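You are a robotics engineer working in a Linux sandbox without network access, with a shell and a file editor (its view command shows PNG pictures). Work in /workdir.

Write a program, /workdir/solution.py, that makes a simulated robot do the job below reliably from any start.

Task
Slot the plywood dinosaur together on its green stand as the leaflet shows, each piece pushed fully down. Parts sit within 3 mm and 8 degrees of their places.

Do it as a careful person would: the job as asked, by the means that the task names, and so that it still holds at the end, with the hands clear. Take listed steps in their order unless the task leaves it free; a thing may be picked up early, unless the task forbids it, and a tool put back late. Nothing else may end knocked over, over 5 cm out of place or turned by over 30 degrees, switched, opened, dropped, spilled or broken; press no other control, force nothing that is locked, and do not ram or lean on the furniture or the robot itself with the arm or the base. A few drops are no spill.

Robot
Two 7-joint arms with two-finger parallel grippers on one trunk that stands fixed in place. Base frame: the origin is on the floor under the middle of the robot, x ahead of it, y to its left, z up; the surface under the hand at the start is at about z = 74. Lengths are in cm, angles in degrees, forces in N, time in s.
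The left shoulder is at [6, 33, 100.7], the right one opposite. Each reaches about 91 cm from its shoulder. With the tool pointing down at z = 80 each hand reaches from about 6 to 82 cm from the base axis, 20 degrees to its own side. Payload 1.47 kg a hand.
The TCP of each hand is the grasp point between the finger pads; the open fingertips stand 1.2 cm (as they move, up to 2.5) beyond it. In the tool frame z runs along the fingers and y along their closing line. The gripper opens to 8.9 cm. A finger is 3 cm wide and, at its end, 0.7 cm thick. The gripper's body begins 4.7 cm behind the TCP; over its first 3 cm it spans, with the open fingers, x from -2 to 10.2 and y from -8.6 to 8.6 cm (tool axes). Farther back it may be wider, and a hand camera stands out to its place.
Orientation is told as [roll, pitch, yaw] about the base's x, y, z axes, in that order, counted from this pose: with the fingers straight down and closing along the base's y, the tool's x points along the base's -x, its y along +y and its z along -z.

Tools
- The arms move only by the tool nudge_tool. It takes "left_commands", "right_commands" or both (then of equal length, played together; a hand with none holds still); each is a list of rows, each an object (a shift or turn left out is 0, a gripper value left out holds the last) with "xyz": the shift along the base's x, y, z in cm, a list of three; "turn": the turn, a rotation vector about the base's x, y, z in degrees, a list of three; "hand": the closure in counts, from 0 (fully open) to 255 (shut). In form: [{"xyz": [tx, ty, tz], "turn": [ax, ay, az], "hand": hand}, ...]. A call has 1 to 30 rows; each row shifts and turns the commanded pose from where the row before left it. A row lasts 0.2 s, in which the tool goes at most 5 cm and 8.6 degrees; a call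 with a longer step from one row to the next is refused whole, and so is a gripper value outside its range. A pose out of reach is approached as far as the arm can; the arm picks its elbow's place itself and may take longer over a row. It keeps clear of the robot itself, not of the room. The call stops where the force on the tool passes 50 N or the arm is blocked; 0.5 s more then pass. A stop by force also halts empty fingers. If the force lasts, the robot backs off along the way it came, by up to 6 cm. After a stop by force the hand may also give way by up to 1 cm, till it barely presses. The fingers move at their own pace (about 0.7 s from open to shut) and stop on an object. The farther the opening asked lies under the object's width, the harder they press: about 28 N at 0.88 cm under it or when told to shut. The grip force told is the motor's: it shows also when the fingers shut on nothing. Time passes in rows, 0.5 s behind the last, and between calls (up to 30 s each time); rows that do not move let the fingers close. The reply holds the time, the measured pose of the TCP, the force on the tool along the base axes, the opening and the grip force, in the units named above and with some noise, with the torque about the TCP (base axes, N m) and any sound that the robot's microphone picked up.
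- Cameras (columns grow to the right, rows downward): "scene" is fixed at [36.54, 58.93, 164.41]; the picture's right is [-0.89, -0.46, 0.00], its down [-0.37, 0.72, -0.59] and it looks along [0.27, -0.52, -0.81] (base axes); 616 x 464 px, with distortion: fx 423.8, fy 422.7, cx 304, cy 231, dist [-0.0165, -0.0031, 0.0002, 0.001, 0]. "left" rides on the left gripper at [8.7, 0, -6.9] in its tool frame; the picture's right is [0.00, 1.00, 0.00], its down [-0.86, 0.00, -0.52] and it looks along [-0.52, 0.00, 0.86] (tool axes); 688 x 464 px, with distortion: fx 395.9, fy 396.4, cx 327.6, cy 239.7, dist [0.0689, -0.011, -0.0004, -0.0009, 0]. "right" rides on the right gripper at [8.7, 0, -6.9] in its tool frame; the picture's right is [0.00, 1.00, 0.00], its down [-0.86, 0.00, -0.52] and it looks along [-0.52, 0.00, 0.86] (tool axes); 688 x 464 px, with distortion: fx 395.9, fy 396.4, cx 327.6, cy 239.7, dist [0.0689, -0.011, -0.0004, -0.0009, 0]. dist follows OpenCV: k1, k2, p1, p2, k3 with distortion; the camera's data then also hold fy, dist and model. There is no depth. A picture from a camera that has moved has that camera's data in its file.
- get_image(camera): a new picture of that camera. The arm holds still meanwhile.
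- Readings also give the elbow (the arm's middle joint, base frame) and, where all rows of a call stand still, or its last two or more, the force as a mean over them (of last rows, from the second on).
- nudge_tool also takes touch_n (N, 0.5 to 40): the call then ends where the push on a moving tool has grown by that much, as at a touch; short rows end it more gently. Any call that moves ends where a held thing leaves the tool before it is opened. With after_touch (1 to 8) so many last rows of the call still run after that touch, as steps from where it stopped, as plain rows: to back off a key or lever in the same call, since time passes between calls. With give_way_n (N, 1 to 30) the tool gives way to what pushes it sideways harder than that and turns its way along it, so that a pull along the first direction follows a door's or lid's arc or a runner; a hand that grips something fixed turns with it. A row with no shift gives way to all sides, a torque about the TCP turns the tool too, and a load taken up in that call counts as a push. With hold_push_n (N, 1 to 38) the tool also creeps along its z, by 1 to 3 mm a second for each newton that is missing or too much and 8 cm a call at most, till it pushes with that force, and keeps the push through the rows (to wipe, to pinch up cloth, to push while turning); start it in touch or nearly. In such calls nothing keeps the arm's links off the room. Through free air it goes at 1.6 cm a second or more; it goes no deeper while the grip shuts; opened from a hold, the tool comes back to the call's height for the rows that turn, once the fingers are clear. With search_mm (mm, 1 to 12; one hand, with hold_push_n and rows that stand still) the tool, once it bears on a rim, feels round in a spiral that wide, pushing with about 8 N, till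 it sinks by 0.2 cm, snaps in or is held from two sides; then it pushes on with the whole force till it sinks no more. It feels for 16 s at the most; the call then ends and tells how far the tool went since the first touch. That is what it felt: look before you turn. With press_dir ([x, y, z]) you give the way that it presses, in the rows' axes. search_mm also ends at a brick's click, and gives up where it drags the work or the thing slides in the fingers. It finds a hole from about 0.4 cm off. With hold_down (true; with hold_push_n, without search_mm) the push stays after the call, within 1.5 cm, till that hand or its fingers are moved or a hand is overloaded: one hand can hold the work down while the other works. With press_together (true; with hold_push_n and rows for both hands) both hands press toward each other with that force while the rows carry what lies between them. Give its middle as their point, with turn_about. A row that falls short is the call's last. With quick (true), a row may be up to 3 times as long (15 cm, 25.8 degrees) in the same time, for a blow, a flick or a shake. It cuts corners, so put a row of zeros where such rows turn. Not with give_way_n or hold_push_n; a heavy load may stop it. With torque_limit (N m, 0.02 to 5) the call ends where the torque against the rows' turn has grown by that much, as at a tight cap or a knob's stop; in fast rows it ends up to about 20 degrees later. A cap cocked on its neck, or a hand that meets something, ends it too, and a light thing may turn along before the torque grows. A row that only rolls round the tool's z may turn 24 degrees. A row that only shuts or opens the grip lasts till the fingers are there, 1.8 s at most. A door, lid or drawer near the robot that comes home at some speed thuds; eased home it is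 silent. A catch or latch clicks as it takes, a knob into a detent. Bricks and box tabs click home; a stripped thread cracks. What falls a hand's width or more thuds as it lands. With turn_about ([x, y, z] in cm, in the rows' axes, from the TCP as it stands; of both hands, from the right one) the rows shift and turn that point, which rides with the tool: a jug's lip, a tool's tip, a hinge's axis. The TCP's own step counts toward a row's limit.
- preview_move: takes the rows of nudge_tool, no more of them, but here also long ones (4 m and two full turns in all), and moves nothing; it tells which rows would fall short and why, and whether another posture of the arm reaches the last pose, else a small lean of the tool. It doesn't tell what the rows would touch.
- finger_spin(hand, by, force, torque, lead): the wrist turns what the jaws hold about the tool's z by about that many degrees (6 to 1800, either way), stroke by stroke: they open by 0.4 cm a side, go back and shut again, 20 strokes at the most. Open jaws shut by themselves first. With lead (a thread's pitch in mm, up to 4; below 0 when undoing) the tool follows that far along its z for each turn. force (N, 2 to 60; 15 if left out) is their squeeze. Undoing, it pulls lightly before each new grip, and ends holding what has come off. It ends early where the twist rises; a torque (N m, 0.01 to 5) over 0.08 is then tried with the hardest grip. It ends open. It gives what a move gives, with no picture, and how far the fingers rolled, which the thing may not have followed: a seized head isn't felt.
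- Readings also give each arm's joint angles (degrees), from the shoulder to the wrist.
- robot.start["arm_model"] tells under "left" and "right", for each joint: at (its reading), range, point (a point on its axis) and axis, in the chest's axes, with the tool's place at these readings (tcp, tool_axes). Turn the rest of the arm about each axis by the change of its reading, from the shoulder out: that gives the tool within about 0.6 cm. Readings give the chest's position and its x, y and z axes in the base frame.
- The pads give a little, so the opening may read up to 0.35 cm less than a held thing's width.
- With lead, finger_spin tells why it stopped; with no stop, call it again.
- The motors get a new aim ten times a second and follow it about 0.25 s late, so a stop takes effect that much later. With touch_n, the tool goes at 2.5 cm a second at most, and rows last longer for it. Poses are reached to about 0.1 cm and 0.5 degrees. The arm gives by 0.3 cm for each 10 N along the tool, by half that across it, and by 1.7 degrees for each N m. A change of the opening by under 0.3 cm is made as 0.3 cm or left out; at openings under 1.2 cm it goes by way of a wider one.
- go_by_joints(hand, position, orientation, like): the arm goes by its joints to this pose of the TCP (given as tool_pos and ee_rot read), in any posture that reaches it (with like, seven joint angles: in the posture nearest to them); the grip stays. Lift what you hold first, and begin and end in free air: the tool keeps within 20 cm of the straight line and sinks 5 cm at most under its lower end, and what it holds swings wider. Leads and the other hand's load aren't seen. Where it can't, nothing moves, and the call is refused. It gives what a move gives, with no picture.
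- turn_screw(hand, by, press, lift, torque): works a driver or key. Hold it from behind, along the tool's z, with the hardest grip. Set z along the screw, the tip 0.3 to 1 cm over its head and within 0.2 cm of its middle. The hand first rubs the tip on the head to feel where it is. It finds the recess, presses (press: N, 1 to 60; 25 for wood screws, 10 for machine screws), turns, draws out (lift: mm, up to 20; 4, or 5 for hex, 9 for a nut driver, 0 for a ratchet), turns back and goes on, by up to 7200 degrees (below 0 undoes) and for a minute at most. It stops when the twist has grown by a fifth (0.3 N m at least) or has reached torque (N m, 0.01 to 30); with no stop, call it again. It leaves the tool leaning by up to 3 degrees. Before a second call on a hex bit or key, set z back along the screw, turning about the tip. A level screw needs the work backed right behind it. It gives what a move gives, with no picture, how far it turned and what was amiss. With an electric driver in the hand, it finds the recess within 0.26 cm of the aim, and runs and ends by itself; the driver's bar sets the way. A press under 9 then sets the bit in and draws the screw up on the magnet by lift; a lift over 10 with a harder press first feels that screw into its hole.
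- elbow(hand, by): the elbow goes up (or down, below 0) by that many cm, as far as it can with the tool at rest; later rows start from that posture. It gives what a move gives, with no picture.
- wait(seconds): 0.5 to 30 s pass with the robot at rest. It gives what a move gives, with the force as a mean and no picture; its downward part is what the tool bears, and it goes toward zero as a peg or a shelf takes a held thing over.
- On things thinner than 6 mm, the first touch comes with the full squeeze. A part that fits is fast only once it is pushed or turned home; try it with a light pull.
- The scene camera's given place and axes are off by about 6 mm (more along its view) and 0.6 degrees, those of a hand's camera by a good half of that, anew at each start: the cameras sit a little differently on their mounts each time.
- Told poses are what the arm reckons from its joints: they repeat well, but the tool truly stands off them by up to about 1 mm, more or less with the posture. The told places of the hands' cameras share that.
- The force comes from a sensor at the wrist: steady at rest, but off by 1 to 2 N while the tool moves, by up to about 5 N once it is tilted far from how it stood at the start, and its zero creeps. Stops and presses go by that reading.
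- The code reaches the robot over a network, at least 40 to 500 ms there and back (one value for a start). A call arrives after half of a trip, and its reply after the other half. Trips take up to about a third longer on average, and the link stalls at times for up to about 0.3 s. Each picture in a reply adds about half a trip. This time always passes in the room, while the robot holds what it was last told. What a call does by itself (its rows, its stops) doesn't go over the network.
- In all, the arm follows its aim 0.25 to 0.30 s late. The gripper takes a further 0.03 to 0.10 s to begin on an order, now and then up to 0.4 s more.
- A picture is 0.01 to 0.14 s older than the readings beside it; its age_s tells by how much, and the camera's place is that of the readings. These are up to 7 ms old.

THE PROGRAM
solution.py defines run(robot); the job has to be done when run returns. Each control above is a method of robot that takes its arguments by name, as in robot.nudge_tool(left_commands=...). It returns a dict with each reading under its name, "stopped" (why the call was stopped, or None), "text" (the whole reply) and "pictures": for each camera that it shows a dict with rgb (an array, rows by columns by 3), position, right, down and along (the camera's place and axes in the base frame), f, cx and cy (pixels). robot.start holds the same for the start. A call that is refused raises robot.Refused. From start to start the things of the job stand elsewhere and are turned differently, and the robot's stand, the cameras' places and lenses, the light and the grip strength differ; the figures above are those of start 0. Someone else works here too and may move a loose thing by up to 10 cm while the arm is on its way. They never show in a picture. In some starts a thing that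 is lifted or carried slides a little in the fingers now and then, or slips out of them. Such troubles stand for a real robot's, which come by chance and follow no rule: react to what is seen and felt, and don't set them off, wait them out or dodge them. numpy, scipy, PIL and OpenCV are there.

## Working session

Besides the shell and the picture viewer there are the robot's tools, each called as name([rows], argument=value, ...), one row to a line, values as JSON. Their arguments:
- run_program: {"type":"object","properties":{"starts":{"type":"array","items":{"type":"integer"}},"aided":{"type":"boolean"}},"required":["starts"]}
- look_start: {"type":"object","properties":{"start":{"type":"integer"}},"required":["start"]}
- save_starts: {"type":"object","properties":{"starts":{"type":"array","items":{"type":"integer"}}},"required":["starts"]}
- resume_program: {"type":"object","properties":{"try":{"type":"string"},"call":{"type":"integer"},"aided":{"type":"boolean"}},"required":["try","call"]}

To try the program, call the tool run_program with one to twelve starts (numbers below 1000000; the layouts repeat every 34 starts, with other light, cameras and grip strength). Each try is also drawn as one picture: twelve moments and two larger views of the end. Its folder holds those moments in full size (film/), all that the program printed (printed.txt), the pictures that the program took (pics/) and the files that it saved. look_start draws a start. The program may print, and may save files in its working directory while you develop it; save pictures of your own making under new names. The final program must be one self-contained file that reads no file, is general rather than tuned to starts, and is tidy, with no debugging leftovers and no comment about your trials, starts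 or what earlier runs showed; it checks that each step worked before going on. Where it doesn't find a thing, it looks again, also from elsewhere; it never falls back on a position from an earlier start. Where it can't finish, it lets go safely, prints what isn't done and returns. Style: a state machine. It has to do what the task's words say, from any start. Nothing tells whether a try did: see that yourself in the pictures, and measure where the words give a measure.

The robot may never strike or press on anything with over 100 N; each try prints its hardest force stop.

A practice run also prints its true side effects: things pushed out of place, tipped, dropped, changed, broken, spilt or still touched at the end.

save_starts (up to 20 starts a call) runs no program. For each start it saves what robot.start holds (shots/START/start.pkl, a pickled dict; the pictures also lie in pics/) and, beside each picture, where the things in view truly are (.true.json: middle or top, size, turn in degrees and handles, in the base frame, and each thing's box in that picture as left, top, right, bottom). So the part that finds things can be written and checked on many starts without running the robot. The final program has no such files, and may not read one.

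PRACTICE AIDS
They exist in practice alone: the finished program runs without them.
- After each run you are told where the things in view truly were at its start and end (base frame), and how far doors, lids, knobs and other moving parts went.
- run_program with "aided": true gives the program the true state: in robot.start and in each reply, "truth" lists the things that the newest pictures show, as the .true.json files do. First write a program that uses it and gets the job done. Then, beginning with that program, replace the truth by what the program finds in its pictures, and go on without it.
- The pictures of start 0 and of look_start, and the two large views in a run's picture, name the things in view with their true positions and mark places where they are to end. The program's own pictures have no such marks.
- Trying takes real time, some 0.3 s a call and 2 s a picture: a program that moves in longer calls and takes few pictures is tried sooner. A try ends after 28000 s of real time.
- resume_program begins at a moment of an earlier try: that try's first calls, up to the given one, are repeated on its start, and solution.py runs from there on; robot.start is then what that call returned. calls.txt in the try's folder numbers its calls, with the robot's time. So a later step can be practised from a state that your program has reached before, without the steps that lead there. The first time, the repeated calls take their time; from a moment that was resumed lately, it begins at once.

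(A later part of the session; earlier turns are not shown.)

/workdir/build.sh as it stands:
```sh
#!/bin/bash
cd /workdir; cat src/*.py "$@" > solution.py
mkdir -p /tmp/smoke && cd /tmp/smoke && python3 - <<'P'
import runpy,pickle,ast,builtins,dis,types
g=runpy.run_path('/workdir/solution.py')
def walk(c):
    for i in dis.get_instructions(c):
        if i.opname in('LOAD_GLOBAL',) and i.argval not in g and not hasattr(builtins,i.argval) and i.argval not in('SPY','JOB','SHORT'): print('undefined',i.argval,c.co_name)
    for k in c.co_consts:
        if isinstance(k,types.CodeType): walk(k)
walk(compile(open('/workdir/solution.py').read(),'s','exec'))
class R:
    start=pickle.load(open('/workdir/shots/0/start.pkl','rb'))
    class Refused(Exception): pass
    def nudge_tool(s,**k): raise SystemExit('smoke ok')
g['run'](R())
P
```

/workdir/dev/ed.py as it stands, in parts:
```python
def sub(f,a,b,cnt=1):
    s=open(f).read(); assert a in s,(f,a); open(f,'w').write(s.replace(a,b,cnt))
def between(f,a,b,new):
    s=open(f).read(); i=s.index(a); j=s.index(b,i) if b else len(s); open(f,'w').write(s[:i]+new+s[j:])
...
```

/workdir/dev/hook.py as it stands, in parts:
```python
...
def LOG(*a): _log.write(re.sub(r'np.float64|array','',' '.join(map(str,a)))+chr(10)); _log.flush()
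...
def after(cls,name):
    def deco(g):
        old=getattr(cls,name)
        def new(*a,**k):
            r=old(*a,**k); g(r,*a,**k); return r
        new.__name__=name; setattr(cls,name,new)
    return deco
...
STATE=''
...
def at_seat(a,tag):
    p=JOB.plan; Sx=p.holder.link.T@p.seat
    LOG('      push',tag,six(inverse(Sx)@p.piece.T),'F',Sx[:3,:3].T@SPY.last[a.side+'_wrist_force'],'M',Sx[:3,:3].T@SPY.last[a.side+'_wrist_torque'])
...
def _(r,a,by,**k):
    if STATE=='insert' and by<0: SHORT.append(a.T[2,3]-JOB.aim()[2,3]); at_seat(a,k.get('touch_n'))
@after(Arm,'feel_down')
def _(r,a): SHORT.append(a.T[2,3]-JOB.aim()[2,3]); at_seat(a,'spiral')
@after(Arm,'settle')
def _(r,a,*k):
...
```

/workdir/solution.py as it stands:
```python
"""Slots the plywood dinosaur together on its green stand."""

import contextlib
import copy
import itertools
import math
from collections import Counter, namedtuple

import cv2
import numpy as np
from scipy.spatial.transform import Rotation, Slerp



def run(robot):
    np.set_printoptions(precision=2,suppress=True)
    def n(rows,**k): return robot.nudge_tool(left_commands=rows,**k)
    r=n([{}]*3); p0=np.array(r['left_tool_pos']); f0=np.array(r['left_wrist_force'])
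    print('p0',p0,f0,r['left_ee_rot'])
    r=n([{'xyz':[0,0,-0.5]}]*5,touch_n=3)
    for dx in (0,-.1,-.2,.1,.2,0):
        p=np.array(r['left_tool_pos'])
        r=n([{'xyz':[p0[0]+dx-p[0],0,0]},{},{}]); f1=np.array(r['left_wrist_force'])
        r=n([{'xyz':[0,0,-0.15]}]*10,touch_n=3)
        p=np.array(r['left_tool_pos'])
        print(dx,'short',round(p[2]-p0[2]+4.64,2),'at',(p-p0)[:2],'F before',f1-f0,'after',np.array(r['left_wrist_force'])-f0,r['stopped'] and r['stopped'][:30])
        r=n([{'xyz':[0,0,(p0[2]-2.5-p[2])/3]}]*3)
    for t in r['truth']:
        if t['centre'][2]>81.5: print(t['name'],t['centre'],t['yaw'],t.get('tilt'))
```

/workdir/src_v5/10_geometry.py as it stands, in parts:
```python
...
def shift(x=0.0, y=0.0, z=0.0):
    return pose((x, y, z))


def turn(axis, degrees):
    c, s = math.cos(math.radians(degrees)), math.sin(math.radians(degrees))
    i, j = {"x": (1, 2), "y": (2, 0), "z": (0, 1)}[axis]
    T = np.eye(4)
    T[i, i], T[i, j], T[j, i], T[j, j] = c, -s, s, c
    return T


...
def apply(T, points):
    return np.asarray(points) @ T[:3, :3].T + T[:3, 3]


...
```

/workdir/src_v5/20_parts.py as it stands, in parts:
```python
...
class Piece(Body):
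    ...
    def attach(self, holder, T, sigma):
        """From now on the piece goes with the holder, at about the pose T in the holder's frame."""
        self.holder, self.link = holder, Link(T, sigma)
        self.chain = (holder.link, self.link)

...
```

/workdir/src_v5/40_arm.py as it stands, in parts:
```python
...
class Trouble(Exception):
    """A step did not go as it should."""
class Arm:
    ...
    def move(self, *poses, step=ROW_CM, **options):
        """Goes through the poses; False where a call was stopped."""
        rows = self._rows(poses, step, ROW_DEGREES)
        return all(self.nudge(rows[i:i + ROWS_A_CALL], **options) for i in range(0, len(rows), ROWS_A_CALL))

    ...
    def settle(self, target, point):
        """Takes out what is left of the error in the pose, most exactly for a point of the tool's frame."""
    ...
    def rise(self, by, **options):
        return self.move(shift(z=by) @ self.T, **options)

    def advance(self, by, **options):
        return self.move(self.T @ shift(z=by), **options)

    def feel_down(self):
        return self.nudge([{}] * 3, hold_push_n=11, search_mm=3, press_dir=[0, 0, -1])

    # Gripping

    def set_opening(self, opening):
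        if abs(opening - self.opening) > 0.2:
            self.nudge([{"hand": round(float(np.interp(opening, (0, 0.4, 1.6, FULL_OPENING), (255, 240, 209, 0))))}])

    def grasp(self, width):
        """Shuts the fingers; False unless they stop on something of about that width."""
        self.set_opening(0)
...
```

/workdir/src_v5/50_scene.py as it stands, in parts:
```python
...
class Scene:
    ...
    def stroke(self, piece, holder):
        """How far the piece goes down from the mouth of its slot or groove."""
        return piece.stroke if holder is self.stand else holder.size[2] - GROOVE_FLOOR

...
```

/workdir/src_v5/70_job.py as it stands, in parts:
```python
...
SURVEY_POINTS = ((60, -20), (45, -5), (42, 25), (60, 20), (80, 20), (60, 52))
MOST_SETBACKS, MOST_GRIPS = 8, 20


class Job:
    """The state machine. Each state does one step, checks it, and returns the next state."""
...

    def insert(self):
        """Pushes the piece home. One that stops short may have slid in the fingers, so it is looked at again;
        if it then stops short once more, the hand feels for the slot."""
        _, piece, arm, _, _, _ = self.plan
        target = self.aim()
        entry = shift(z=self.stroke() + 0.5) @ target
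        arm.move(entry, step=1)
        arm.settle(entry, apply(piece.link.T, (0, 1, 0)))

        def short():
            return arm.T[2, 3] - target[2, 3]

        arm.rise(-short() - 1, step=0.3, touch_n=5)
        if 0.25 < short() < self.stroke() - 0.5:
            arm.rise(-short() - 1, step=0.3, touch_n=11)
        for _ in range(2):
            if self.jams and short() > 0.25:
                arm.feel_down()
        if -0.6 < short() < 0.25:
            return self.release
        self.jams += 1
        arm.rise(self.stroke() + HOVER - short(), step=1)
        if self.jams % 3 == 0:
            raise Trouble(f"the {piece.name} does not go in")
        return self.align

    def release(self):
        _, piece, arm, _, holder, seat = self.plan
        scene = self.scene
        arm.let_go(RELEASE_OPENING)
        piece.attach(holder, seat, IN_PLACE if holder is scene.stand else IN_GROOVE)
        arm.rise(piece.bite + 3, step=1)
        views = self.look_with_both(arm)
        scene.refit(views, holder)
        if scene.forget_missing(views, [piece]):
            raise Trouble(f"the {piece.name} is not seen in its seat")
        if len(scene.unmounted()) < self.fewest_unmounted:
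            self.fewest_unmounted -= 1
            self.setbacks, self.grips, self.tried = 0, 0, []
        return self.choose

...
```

View /workdir/view/teal.jpg

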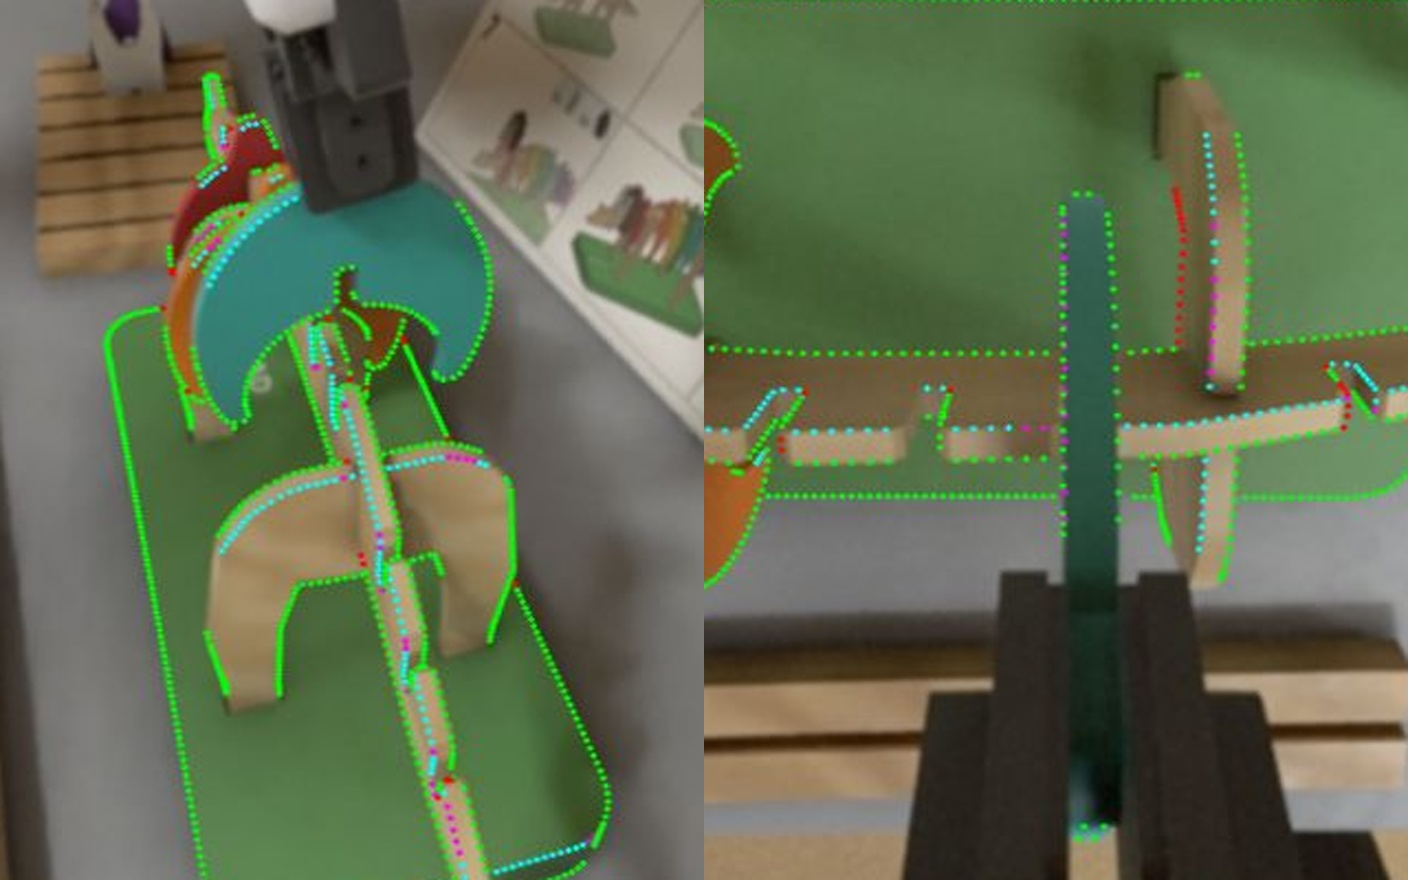

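```bash
cd /workdir && cat dev/ed.py; ls dev; cat dev/off*.py 2>/dev/null; cat src/50_scene.py
```

```text
def sub(f,a,b,cnt=1):
    s=open(f).read(); assert a in s,(f,a); open(f,'w').write(s.replace(a,b,cnt))
def between(f,a,b,new):
    s=open(f).read(); i=s.index(a); j=s.index(b,i) if b else len(s); open(f,'w').write(s[:i]+new+s[j:])
G,PA,V,A,S,PL,J=['/workdir/src/'+n+'.py' for n in '10_geometry 20_parts 30_vision 40_arm 50_scene 60_plan 70_job'.split()]
H='/workdir/dev/hook.py'
SE='/workdir/src/55_search.py'
GR='/workdir/src/58_grips.py'
base.py
cal1.py
cal2.py
cal3.py
chk.py
chk2.py
col2.py
colors.py
drop1.py
drop2.py
drop3.py
drop4.py
dumps.py
ed.py
ev.py
ex1.py
ex2.py
ex3.py
ex4.py
ex5.py
ex6.py
ex7.py
fk2.py
fs.py
hook.py
ins1.py
ins2.py
l2.py
layouts.py
lib.py
mkset.py
mont.py
mount30.pkl
r2.py
reach.py
rect.py
shorts.py
st.py
stats.py
stop2.py
sum.py
t2.py
t3.py
t_base.py
t_col.py
t_find.py
t_gather.py
t_leaf.py
t_lost.py
t_plan.py
t_rescue.py
t_search.py
t_why.py
x_probe.py


# ---------------------------------------------------------------- what is where

MAP_CELL = 0.5
MAP_X, MAP_Y = np.arange(15, 120, MAP_CELL), np.arange(-70, 105, MAP_CELL)

# How far a piece may be off its nominal pose: along and about its own x, y and z.
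IN_GROOVE = (0.4, 0.02, 0.05, 1.0, 0.3, 0.05)
IN_HAND = (0.3, 0.3, 0.03, 0.3, 0.3, 3.0)
IN_PLACE = (0.03, 0.05, 0.03, 0.3, 0.2, 0.2)
AT_REST = (0.15, 0.15, 0.15, 0.7, 0.7, 0.7)
LOOSE = (0.5, 0.5, 0.5, 8, 8, 8)
FOUND, AGREES, MISSING = 0.55, 0.45, 0.3


def map_cells(points):
    return tuple(np.clip(np.rint((points[..., axis] - marks[0]) / MAP_CELL), 0, len(marks) - 1).astype(int)
                 for axis, marks in ((1, MAP_Y), (0, MAP_X)))


class TableMap:
    """The views' colours, laid onto a level plane."""

    def __init__(self, views, z, bodies=()):
        points = grid(MAP_X, MAP_Y, z)
        self.views = [(view, view.project(points)) for view in views]
        self.seen = []
        for view, pixels in self.views:
            seen = view.shows(pixels)
            seen[seen] = view.unhidden(points[seen], bodies, 0.3)
            steepness = (view.T[2, 3] - z) / np.linalg.norm(view.T[:3, 3] - points, axis=-1)
            self.seen.append(seen * steepness ** 6)

    def mean(self, measure):
        """For each cell, the mean over the views of measure(view, pixels); zero where no view shows it."""
        total = sum(seen * measure(view, pixels) for (view, pixels), seen in zip(self.views, self.seen))
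        return np.float32(total / (sum(self.seen) + 0.01))

    def matches(self, colours, distance, radius, yaws, count):
        """Where an outline (given by its distance function) is best filled by the colours and not overrun.
        Pale colours count less, as shadows take on the tint of the room."""
        def strength(view, pixels):
            rgb = view.sample(view.rgb, pixels) + 1
            saturation = 1 - rgb.min(-1) / rgb.max(-1)
            return np.max([view.match(colour, pixels) for colour in colours], 0) * np.clip((saturation - 0.28) / 0.27, 0, 1)

        has, lacks = self.mean(strength), self.mean(lambda *where: 1 - strength(*where))
        steps = np.arange(-round(radius / MAP_CELL), round(radius / MAP_CELL) + 1) * MAP_CELL
        around = grid(steps, steps, 0)
        scores = []
        for yaw in yaws:
            outside = distance(apply(turn("z", -yaw), around))
            inner, ring = outside < -0.1, (outside > 0.4) & (outside < 2.5)
            scores.append(sum(cv2.filter2D(image, -1, np.float32(area / area.sum()), borderType=cv2.BORDER_CONSTANT)
                              for image, area in ((has, inner), (lacks, ring))) - 1)
        best, which = np.max(scores, 0), np.argmax(scores, 0)
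        for _ in range(count):
            row, column = np.unravel_index(best.argmax(), best.shape)
            yield MAP_X[column], MAP_Y[row], yaws[which[row, column]]
            cv2.circle(best, (int(column), int(row)), round(2.5 / MAP_CELL), -1, -1)
            best -= 0.1 * (np.hypot(MAP_X - MAP_X[column], (MAP_Y - MAP_Y[row])[:, None]) < 10)


class Scene:
    """The bases and the pieces, kept up to date from pictures."""

    def __init__(self):
        self.bases, self.pieces = make_bases(), make_pieces()
        self.stand = self.bases[0]
        self.table, self.leaflet = Base("table", None, np.eye(4)), make_leaflet()
        self.backdrop = {}
        self.backbone = next(piece for piece in self.pieces if piece.name == "backbone")

    def bodies(self, without=()):
        known = [base for base in (*self.bases, self.leaflet) if base.found]
        known += [piece for piece in self.pieces if piece.holder]
        return [body for body in known if body not in without]

    def group(self, base):
        return [base] + [piece for piece in self.pieces if piece.holder is base]

    def loose(self):
        return self.group(self.table)[1:]

    def unmounted(self):
        return [piece for piece in self.pieces if piece.holder is not self.stand]

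    def note_found(self, piece, T):
        """Books a piece that was found at T as mounted, as standing in a groove or as lying loose."""
        for way in piece.turns:
            off, askew = gap(T @ way, self.as_mounted(piece).T)
            if off < 0.25 and askew < 4:
                return piece.attach(self.stand, piece.goal, IN_PLACE)
        for base, seat in self.parking_places(piece):
            aside = apply(inverse(base.link.T @ seat), T[:3, 3])[0]
            for way in piece.turns:
                off, askew = gap(T @ way, base.link.T @ seat @ shift(aside))
                if off < 0.25 and askew < 4 and abs(aside) < 3.5:
                    return piece.attach(base, seat @ shift(aside), IN_GROOVE)
        return piece.attach(self.table, T, AT_REST)

    def stroke(self, piece, holder):
        """How far the piece goes down from the mouth of its slot or groove."""
        return piece.stroke if holder is self.stand else holder.size[2] - GROOVE_FLOOR

    def as_mounted(self, piece):
        return Body(piece.shape, self.stand.link, Link(piece.goal))

    def note_backdrop(self, views):
        """Notes where on the table's plane the room has a piece's colour: floor, wall, leaflet, the table itself."""
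        table = TableMap(views, TABLE_Z, self.bodies())
        for colour in {piece.shape.colour for piece in self.pieces}:
            lacks = table.mean(lambda view, pixels: 1 - view.match(colour, pixels))
            self.backdrop[colour] = cv2.erode(lacks, np.ones((3, 3))) < 0.5

    def shots(self, views, bodies):
        return [(view, bodies, self.bodies(without=bodies)) for view in views]

    def agreement(self, views, *bodies):
        return agreement(self.shots(views, bodies))

    def refit(self, views, base, held=None):
        """Fits a base, its pieces and a held piece anew, as the first view's hand reckons places.
        Tells how well the base and its pieces agree with the views."""
        base.put(*base.place, doubt=0.5)
        bodies = self.group(base) + [held] * bool(held)
        cameras = [view.chain[0] for view in views[1:]]
        fit(self.shots(views, bodies), cameras + [body.link for body in (base, held) if body], (10, 6, 3))
        fit(self.shots(views, bodies), cameras + [body.link for body in bodies], (3, 2))
        shots = self.shots(views, self.group(base))
        return min(agreement(shots), *(agreement_along(shots, base.link.T[:3, axis]) for axis in (0, 1)))

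    def refit_piece(self, views, piece):
        """Fits one piece anew, as the first view's hand reckons places. Tells how well it agrees with the views."""
        fit(self.shots(views, [piece]), [piece.link, *(view.chain[0] for view in views[1:])], (10, 6, 3, 2))
        return self.agreement(views, piece)

    def forget_missing(self, views, pieces):
        """Books the pieces that the views don't show in their places as lost, and returns them."""
        missing = [piece for piece in pieces if piece.holder and self.agreement(views, piece) < MISSING]
        for piece in missing:
            piece.lose()
        return missing

    def find_in_hand(self, views, piece):
        """Fits a held piece, which may have slid or turned between the pads. Tells how far a point of it has moved."""
        arm, before = piece.holder, piece.T
        sigma = IN_HAND if arm.holds_faces() else LOOSE
        for _ in range(3):
            piece.attach(arm, piece.link.T, sigma)
            score = self.refit_piece(views, piece)
        if min(self.agreement([view], piece) for view in views) < 0.7:
            other_score, T = Search(self, views, piece).in_hand(sigma)
            if other_score > max(score, AGREES) + 0.1:
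                piece.attach(arm, inverse(arm.T) @ T, sigma)
        piece.attach(arm, clamped(piece.link.T) if arm.holds_faces() else piece.link.T, sigma)
        return np.linalg.norm(apply(piece.T - before, piece.shape.points), axis=1).max()

    def find_base(self, views, base):
        """Searches the whole table for a base, with the pieces that it is known to hold."""
        length, width, height = base.size
        colours = set(COLOURS) - {"white", "stand", "green"} if base.name == "block" else [base.shape.colour]
        twins = [other for other in self.bases if other is not base and other.found and other.name == base.name]
        before, tried = base.place, []
        for x, y, yaw in TableMap(views, TABLE_Z + height).matches(
                colours, lambda p: (np.abs(p[..., :2]) - (length / 2, width / 2)).max(-1),
                math.hypot(length, width) / 2 + 3, np.arange(0, 180, 3), 12):
            if any(math.dist((x, y), twin.place[:2]) < width - 2 for twin in twins):
                continue
            nearest = [min(views, key=lambda view: np.abs(view.project((x, y, TABLE_Z)) / view.size - 0.5).max())]
            for end in (0, 180):
                base.put(x, y, yaw + end, doubt=1)
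                fit(self.shots(nearest, self.group(base)), [base.link], (10, 6, 3, 2))
                if base is not self.stand or self.head_mark_lead(views) > 0:
                    tried.append((self.agreement(nearest, *self.group(base)), base.place))
        score, place = max(tried + [(AGREES, before)])
        base.put(*place, doubt=0.5)
        base.found = base.found or score > AGREES
        return score > AGREES

    def pin_down(self, views, base):
        """Fits a base from several places around the supposed one, as a shadow or a groove can pass for its edge."""
        supposed, (_, _, yaw), options = base.link.T, base.place, []
        for offset in ((0, 0), (0, 1.3), (0, -1.3), (1.3, 0), (-1.3, 0), (3.5, 0), (-3.5, 0)):
            base.put(*apply(supposed, (*offset, 0))[:2], yaw, doubt=1)
            fit(self.shots(views, self.group(base)), [base.link], (8, 4, 2))
            options.append((self.agreement(views, *self.group(base)), base.place))
        base.put(*max(options)[1], doubt=0.5)

    def find_leaflet(self, views):
        """Finds the leaflet by the step from bright to dark all round its front, in the view that looks farthest ahead."""
        leaflet = self.leaflet
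        view = max(views, key=lambda view: apply(view.T, (0, 0, 50))[0])
        corners = apply(CROSSWISE, [(*leaflet.shape.loops[0][i], z * leaflet.shape.high[2])
                                    for i, z in ((1, -1), (0, -1), (0, 1), (1, 1))])
        rim = np.vstack([np.linspace(a, b, 12) for a, b in zip(corners, corners[1:])])
        inward = 0.04 * (corners.mean(0) - rim)
        places = grid(MAP_X[::2], MAP_Y[::2], TABLE_Z).reshape(-1, 1, 3)
        paleness = np.log(view.rgb.min(2) + 5)
        options = []
        for yaw in range(40, 141, 2):
            inner, outer = (view.project(places + apply(turn("z", yaw), rim + side * inward)) for side in (1, -1))
            steps = np.clip(view.sample(paleness, inner) - view.sample(paleness, outer), -0.25, 0.25)
            scores = (steps * view.shows(outer)).sum(1)
            options.append((scores.max(), (*places[scores.argmax(), 0, :2], yaw)))
        leaflet.put(*max(options)[1], doubt=1)
        fit(self.shots([view], [leaflet]), [leaflet.link], (4, 2))
        leaflet.found = self.agreement([view], leaflet) > MISSING

    def head_mark_lead(self, views):
        """How much more white print the stand shows at its head end than at its tail end."""
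        patch = grid(np.arange(8.5, 15, 0.1), np.arange(-1.5, 1.5, 0.1), self.stand.size[2])
        print_at = {0: [0], 180: [0]}
        for view, end in itertools.product(views, print_at):
            points = apply(self.stand.T @ turn("z", end), patch).reshape(-1, 3)
            pixels = view.project(points)
            seen = view.shows(pixels) & view.unhidden(points, self.bodies(without=[self.stand]), 0.3)
            if seen.mean() > 0.3:
                print_at[end].append(1 - view.match("stand", pixels[None, seen]).mean())
        return max(print_at[180]) - max(print_at[0])

    def find_stored(self, views, piece):
        """Finds in which groove the piece stands."""
        options = []
        for base, seat in self.parking_places(piece):
            piece.attach(base, seat, IN_GROOVE)
            fit(self.shots(views, [piece]), [piece.link], (5, 2))
            options.append((self.agreement(views, piece), base, piece.link.T))
        score, base, T = best_of(options)
        piece.attach(base, T, IN_GROOVE)
        if score < AGREES:
            piece.lose()

    def parking_places(self, piece):
        """The free seats that the grooves offer to the piece."""
        for base in self.bases:
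            if base.name == "batten" or piece is not self.backbone:
                offsets = range(-14, 15, 7) if base.name == "batten" and piece is not self.backbone else [0]
                for groove, offset, way in itertools.product(base.grooves, offsets, piece.faces):
                    if all(abs((inverse(groove) @ other.link.T)[2, 3]) > 1
                           for other in self.group(base)[1:] if other is not piece):
                        yield base, groove @ way @ shift(offset - piece.shape.middle[0])
```

```bash
cd /workdir && python3 - <<'E'
exec(open('dev/ed.py').read())
between(J,"    def insert(self):","    def release(self):",'''    def insert(self):
        """Pushes the piece home. Where it bears on the bevel of a slot, it is tried a little to each side.
        One that still stops short may have slid in the fingers, so it is drawn back and looked at again."""
        _, piece, arm, _, _, _ = self.plan
        target = self.aim()
        entry = shift(z=self.stroke() + 0.5) @ target
        arm.move(entry, step=1)
        arm.settle(entry, apply(piece.link.T, (0, 1, 0)))
        short = arm.push_down(target[2, 3] + HOME, 5)
        for side in ((0, 0, 0), (1, 0, 0), (-1, 0, 0), (0, 0, 1), (0, 0, -1)):
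            if 0 < short < BEVELS:
                aside = piece.T[:3, :3] @ side * SIDESTEP * (1 + self.jams % 3)
                arm.move(shift(*aside[:2], short + HOME + 0.2) @ target)
                short = arm.push_down(target[2, 3] + HOME, 11)
        if -1 < short <= 0:
            return self.release
        self.jams += 1
        arm.rise(self.stroke() + HOVER - short, step=1)
        if self.jams % 3 == 0:
            raise Trouble(f"the {piece.name} does not go in")
        return self.align

''')
sub(J,"MOST_SETBACKS, MOST_GRIPS = 8, 20\n","MOST_SETBACKS, MOST_GRIPS = 8, 20\n# A piece within HOME of its seat is in; the slots' bevels lie up to BEVELS above that.\nHOME, BEVELS, SIDESTEP = 0.25, 2.15, 0.14\n")
between(A,"    def feel_down(self):","    # Gripping",'''    def push_down(self, height, force):
        """Pushes down past that height, for as long as the tool sinks. Tells how far above the height it stays."""
        before = math.inf
        while height < self.T[2, 3] < before - 0.3:
            before = self.T[2, 3]
            self.rise(height - 1.25 - before, step=0.3, touch_n=force)
        return self.T[2, 3] - height

''')
between(H,"@after(Arm,'feel_down')","@after(Arm,'settle')","")
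sub(H,"    if STATE=='insert' and by<0: SHORT.append(a.T[2,3]-JOB.aim()[2,3]); at_seat(a,k.get('touch_n'))","    if STATE=='insert' and by<0: SHORT.append(a.T[2,3]-JOB.aim()[2,3]); at_seat(a,k.get('touch_n'))\n    elif STATE=='insert': at_seat(a,'back')")
E
grep -n "HOVER\|^STANDOFF\|RELEASE_OPENING =" src/*.py | head -4; cat dev/drop3.py; git log 2>/dev/null | head -1; ls runs/028_start400/; grep -rn "offset\|OFFSET" runs/028_start400/log.txt | head -5
```

```text
src/58_grips.py:5:APPROACH_OPENING, RELEASE_OPENING = 1.6, 1.25
src/60_plan.py:5:HEADROOM, LEEWAY, SAG, STANDOFF, HOVER = 3.0, 2.0, 6.0, 5.0, 3.0
src/60_plan.py:104:            hover = shift(z=self.scene.stroke(self.piece, holder) + HOVER + 0.5) @ end
src/70_job.py:248:        self.travel(arm, shift(z=self.stroke() + HOVER) @ self.aim())
import random
P_DROP={'wood':.35}; MOST_SETBACKS=4
RND=random.Random(); DONE=set(); EXTRA=[]
_print=print
def print(*a): LOG('    print',*a)
_carry=Job.carry
def carry(j):
    _,piece,arm,_,holder,_=j.plan
    if piece in DONE or RND.random()>P_DROP.get(piece.shape.colour,.45):
        DONE.add(piece); return _carry(j)
    DONE.add(piece)
    planner,grip=j.planner_for(arm); aim=shift(z=j.stroke()+HOVER)@j.aim(); route=planner.route(arm,arm.T,aim,grip)
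    if not route: return _carry(j)
    rows=arm._rows(route,2.5,8)[:28]
    k=int(len(rows)*RND.random()); rows=rows[:k+2]; rows[k]['hand']=215
    LOG('    NOTE DROP',piece.name)
    SPY.nudge_tool(**{arm.side+'_commands':rows}); SPY.nudge_tool(**{arm.side+'_commands':[{'xyz':[0,0,1.5]}]*2}); arm.nudge([{'hand':255}])
    return j.carry
Job.carry=carry
_bodies=Scene.bodies
Scene.bodies=lambda s,without=(): _bodies(s,without)+[b for b in EXTRA if b not in without]
_sd=Job.set_down
def set_down(j):
    S=j.scene; bad=j.load() or next((p for p in S.pieces if p.holder in(None,S.table)),None) or (S.unmounted() or [None])[0]
    r=_sd(j)
    if bad is None or bad.shape.colour=='wood': return r
    LOG('    NOTE GAVE UP',bad.name); S.pieces.remove(bad); j.setbacks=0
    if bad.holder: EXTRA.append(bad)
    return j.choose
Job.set_down=set_down
calls.txt
film.png
log.txt
ov_049_left.jpg
ov_058_left.jpg
ov_063_left.jpg
ov_064_right.jpg
ov_070_left.jpg
ov_071_right.jpg
ov_078_right.jpg
ov_088_right.jpg
ov_094_right.jpg
ov_095_left.jpg
ov_106_right.jpg
ov_107_left.jpg
ov_113_left.jpg
ov_126_left.jpg
ov_131_left.jpg
ov_132_right.jpg
ov_139_left.jpg
ov_140_right.jpg
ov_146_left.jpg
ov_155_left.jpg
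ov_159_left.jpg
ov_160_right.jpg
ov_169_left.jpg
ov_170_right.jpg
ov_178_left.jpg
ov_179_right.jpg
ov_185_left.jpg
ov_194_left.jpg
ov_198_left.jpg
ov_199_right.jpg
ov_207_left.jpg
ov_208_right.jpg
ov_214_left.jpg
ov_223_left.jpg
ov_227_left.jpg
ov_228_right.jpg
ov_239_left.jpg
ov_240_right.jpg
ov_245_left.jpg
ov_246_right.jpg
ov_252_left.jpg
ov_260_left.jpg
ov_264_left.jpg
ov_265_right.jpg
ov_272_left.jpg
ov_273_right.jpg
ov_279_right.jpg
ov_287_right.jpg
ov_293_right.jpg
ov_294_left.jpg
ov_300_right.jpg
ov_301_left.jpg
ov_308_left.jpg
ov_318_left.jpg
ov_323_left.jpg
ov_324_right.jpg
ov_332_left.jpg
ov_333_right.jpg
ov_339_right.jpg
ov_348_right.jpg
ov_353_right.jpg
ov_354_left.jpg
ov_362_right.jpg
ov_363_left.jpg
ov_369_left.jpg
ov_378_left.jpg
ov_383_left.jpg
ov_384_right.jpg
ov_390_left.jpg
ov_391_right.jpg
ov_397_right.jpg
ov_407_right.jpg
ov_412_right.jpg
ov_413_left.jpg
ov_418_right.jpg
ov_419_left.jpg
ov_425_left.jpg
ov_436_left.jpg
ov_441_left.jpg
ov_442_right.jpg
ov_454_left.jpg
ov_455_right.jpg
ov_463_left.jpg
ov_464_right.jpg
ov_470_left.jpg
ov_478_left.jpg
ov_482_left.jpg
ov_483_right.jpg
ov_493_left.jpg
ov_494_right.jpg
ov_501_left.jpg
ov_502_right.jpg
ov_507_left.jpg
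ov_509_left.jpg
ov_511_left.jpg
ov_leaflet.jpg
printed.txt
solution.py
```

```bash
cd /workdir && cat > dev/slide.py <<'E'
import random
RND=random.Random(); DONE=set()
_ins2=Job.insert
def insert(j):
    p=j.plan.piece
    if p not in DONE and j.plan.holder is j.scene.stand:
        DONE.add(p); a=RND.choice((-1,1))*RND.uniform(.5,7); dx=RND.uniform(-.3,.3); dz=RND.uniform(-.2,.5)
        p.attach(p.holder,shift(dx,0,dz+2)@turn('y',a)@shift(z=-2)@p.link.T,IN_HAND); LOG('    NOTE SLIDE',p.name,round(a,1),round(dx,2),round(dz,2))
    return _ins2(j)
insert.__name__='insert'
Job.insert=insert
E
./build.sh dev/hook.py dev/slide.py
```

```text
smoke ok
```

run_program(starts=[431,426,19], aided=true)

```text
start 431: the program ran to its end; ended at 964 s after 621 calls; force stops 0; side effects: none; picture: runs/032_start431/film.png
truly, at the start (base frame, cm): dinosaur stand middle [57.5, 20.9, 75.3], turned -91.0 degrees; dinosaur backbone middle [40.1, 25.4, 78.8], turned -89.0 degrees; front legs piece middle [54.8, 52.3, 82.1], turned -96.0 degrees; hind legs piece middle [62.6, -9.6, 82.2], turned -76.0 degrees; dinosaur rib middle [54.1, 45.4, 79.6], turned -96.0 degrees; dinosaur rib middle [55.2, 55.8, 80.3], turned -96.0 degrees; dinosaur rib middle [64.3, -16.4, 80.7], turned -76.0 degrees; dinosaur rib middle [60.9, -2.8, 80.5], turned -76.0 degrees; dinosaur rib middle [54.4, 48.8, 80.0], turned -96.0 degrees; dinosaur rib middle [65.2, -19.8, 79.1], turned -76.0 degrees; dinosaur rib middle [55.9, 62.8, 78.6], turned -96.0 degrees; dinosaur rib middle [61.7, -6.2, 78.1], turned -76.0 degrees; neck frill middle [63.5, -13.0, 79.0], turned -76.0 degrees; horns piece middle [55.5, 59.3, 78.8], turned -96.0 degrees; grooved batten middle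 [40.1, 25.3, 75.1], turned -89.0 degrees; slotted parts block middle [63.0, -11.3, 75.1], turned -76.0 degrees
truly, at the end (base frame, cm): dinosaur stand middle [57.5, 20.9, 75.3], turned -91.0 degrees; dinosaur backbone middle [57.5, 21.1, 87.2], turned -91.0 degrees; front legs piece middle [57.6, 27.5, 82.1], turned -91.0 degrees; hind legs piece middle [57.3, 13.5, 82.2], turned -91.0 degrees; dinosaur rib middle [57.6, 30.4, 86.9], turned -91.0 degrees; dinosaur rib middle [57.5, 24.7, 87.7], turned -91.0 degrees; dinosaur rib middle [57.5, 21.9, 87.8], turned -91.0 degrees; dinosaur rib middle [57.4, 19.1, 87.8], turned -91.0 degrees; dinosaur rib middle [57.4, 16.3, 88.1], turned -91.0 degrees; dinosaur rib middle [57.3, 10.8, 87.1], turned -91.0 degrees; dinosaur rib middle [57.2, 7.9, 86.1], turned -91.0 degrees; dinosaur rib middle [57.2, 5.1, 85.2], turned -91.0 degrees; neck frill middle [57.7, 33.2, 88.6], turned -90.0 degrees; horns piece middle [57.7, 35.9, 88.0], turned -91.0 degrees; slotted parts block middle [55.0, 54.1, 75.1], turned -96.0 degrees
All pieces are mounted.

start 426: the program ran to its end; ended at 1177 s after 626 calls; force stops 0; side effects: none; picture: runs/032_start426/film.png
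truly, at the start (base frame, cm): dinosaur stand middle [58.3, 21.8, 75.3], turned -88.0 degrees; dinosaur backbone middle [45.7, 18.3, 78.8], turned -92.0 degrees; front legs piece middle [63.4, 52.0, 82.1], turned -102.0 degrees; hind legs piece middle [60.8, -13.4, 82.2], turned -63.0 degrees; dinosaur rib middle [62.0, 45.2, 79.6], turned -102.0 degrees; dinosaur rib middle [64.1, 55.5, 80.3], turned -102.0 degrees; dinosaur rib middle [64.0, -19.6, 80.7], turned -63.0 degrees; dinosaur rib middle [57.6, -7.2, 80.5], turned -63.0 degrees; dinosaur rib middle [62.7, 48.6, 80.0], turned -102.0 degrees; dinosaur rib middle [65.6, -22.7, 79.1], turned -63.0 degrees; dinosaur rib middle [65.6, 62.3, 78.6], turned -102.0 degrees; dinosaur rib middle [59.2, -10.3, 78.1], turned -63.0 degrees; neck frill middle [62.4, -16.5, 79.0], turned -63.0 degrees; horns piece middle [64.8, 58.9, 78.8], turned -102.0 degrees; grooved batten middle [45.7, 18.1, 75.1], turned -92.0 degrees; slotted parts block middle [61.6, -14.9, 75.1], turned -63.0 degrees
truly, at the end (base frame, cm): dinosaur stand middle [58.3, 21.8, 75.3], turned -88.0 degrees; dinosaur backbone middle [58.4, 22.0, 87.2], turned -89.0 degrees; front legs piece middle [58.2, 28.4, 82.1], turned -88.0 degrees; hind legs piece middle [58.5, 14.4, 82.2], turned -88.0 degrees; dinosaur rib middle [58.1, 31.2, 86.9], turned -89.0 degrees; dinosaur rib middle [58.3, 25.6, 87.7], turned -89.0 degrees; dinosaur rib middle [58.3, 22.8, 87.8], turned 91.0 degrees; dinosaur rib middle [58.4, 20.0, 87.8], turned -89.0 degrees; dinosaur rib middle [58.5, 17.2, 88.1], turned -89.0 degrees; dinosaur rib middle [58.6, 11.6, 87.1], turned -89.0 degrees; dinosaur rib middle [58.6, 8.8, 86.1], turned -89.0 degrees; dinosaur rib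 middle [58.7, 6.0, 85.2], turned -89.0 degrees; neck frill middle [58.0, 34.0, 88.6], turned -88.0 degrees; horns piece middle [58.0, 36.8, 88.0], turned -89.0 degrees; slotted parts block middle [63.8, 53.8, 75.1], turned -102.0 degrees
All pieces are mounted.

start 19: the program ran to its end; ended at 1244 s after 681 calls; force stops 0; side effects: none; picture: runs/032_start19/film.png
truly, at the start (base frame, cm): dinosaur stand middle [65.0, 10.8, 75.3], turned -96.0 degrees; dinosaur backbone middle [45.6, 17.1, 78.8], turned -94.0 degrees; front legs piece middle [66.1, 41.1, 82.1], turned -76.0 degrees; hind legs piece middle [63.6, -21.9, 82.2], turned -72.0 degrees; dinosaur rib middle [67.8, 34.3, 79.6], turned -76.0 degrees; dinosaur rib middle [65.3, 44.5, 80.3], turned -76.0 degrees; dinosaur rib middle [65.8, -28.6, 80.7], turned -72.0 degrees; dinosaur rib middle [61.5, -15.3, 80.5], turned -72.0 degrees; dinosaur rib middle [67.0, 37.7, 80.0], turned -76.0 degrees; dinosaur rib middle [66.9, -31.9, 79.1], turned -72.0 degrees; dinosaur rib middle [63.7, 51.3, 78.6], turned -76.0 degrees; dinosaur rib middle [62.6, -18.6, 78.1], turned -72.0 degrees; neck frill middle [64.7, -25.3, 79.0], turned -72.0 degrees; horns piece middle [64.4, 47.8, 78.8], turned -76.0 degrees; grooved batten middle [45.6, 17.0, 75.1], turned -94.0 degrees; slotted parts block middle [64.2, -23.6, 75.1], turned -72.0 degrees
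truly, at the end (base frame, cm): dinosaur stand middle [65.0, 11.1, 75.3], turned -96.0 degrees; dinosaur backbone middle [65.0, 11.3, 87.2], turned -96.0 degrees; front legs piece middle [65.7, 17.7, 82.1], turned -96.0 degrees; hind legs piece middle [64.2, 3.7, 82.2], turned -96.0 degrees; dinosaur rib middle [66.0, 20.5, 86.9], turned -96.0 degrees; dinosaur rib middle [65.4, 14.9, 87.7], turned -97.0 degrees; dinosaur rib middle [65.1, 12.1, 87.8], turned -97.0 degrees; dinosaur rib middle [64.8, 9.3, 87.8], turned -96.0 degrees; dinosaur rib middle [64.5, 6.5, 88.1], turned -96.0 degrees; dinosaur rib middle [63.8, 1.0, 87.1], turned -96.0 degrees; dinosaur rib middle [63.5, -1.8, 86.1], turned -96.0 degrees; dinosaur rib middle [63.2, -4.6, 85.2], turned -96.0 degrees; neck frill middle [66.3, 23.2, 88.6], turned 84.0 degrees; horns piece middle [66.6, 26.0, 88.0], turned -96.0 degrees
All pieces are mounted.
```

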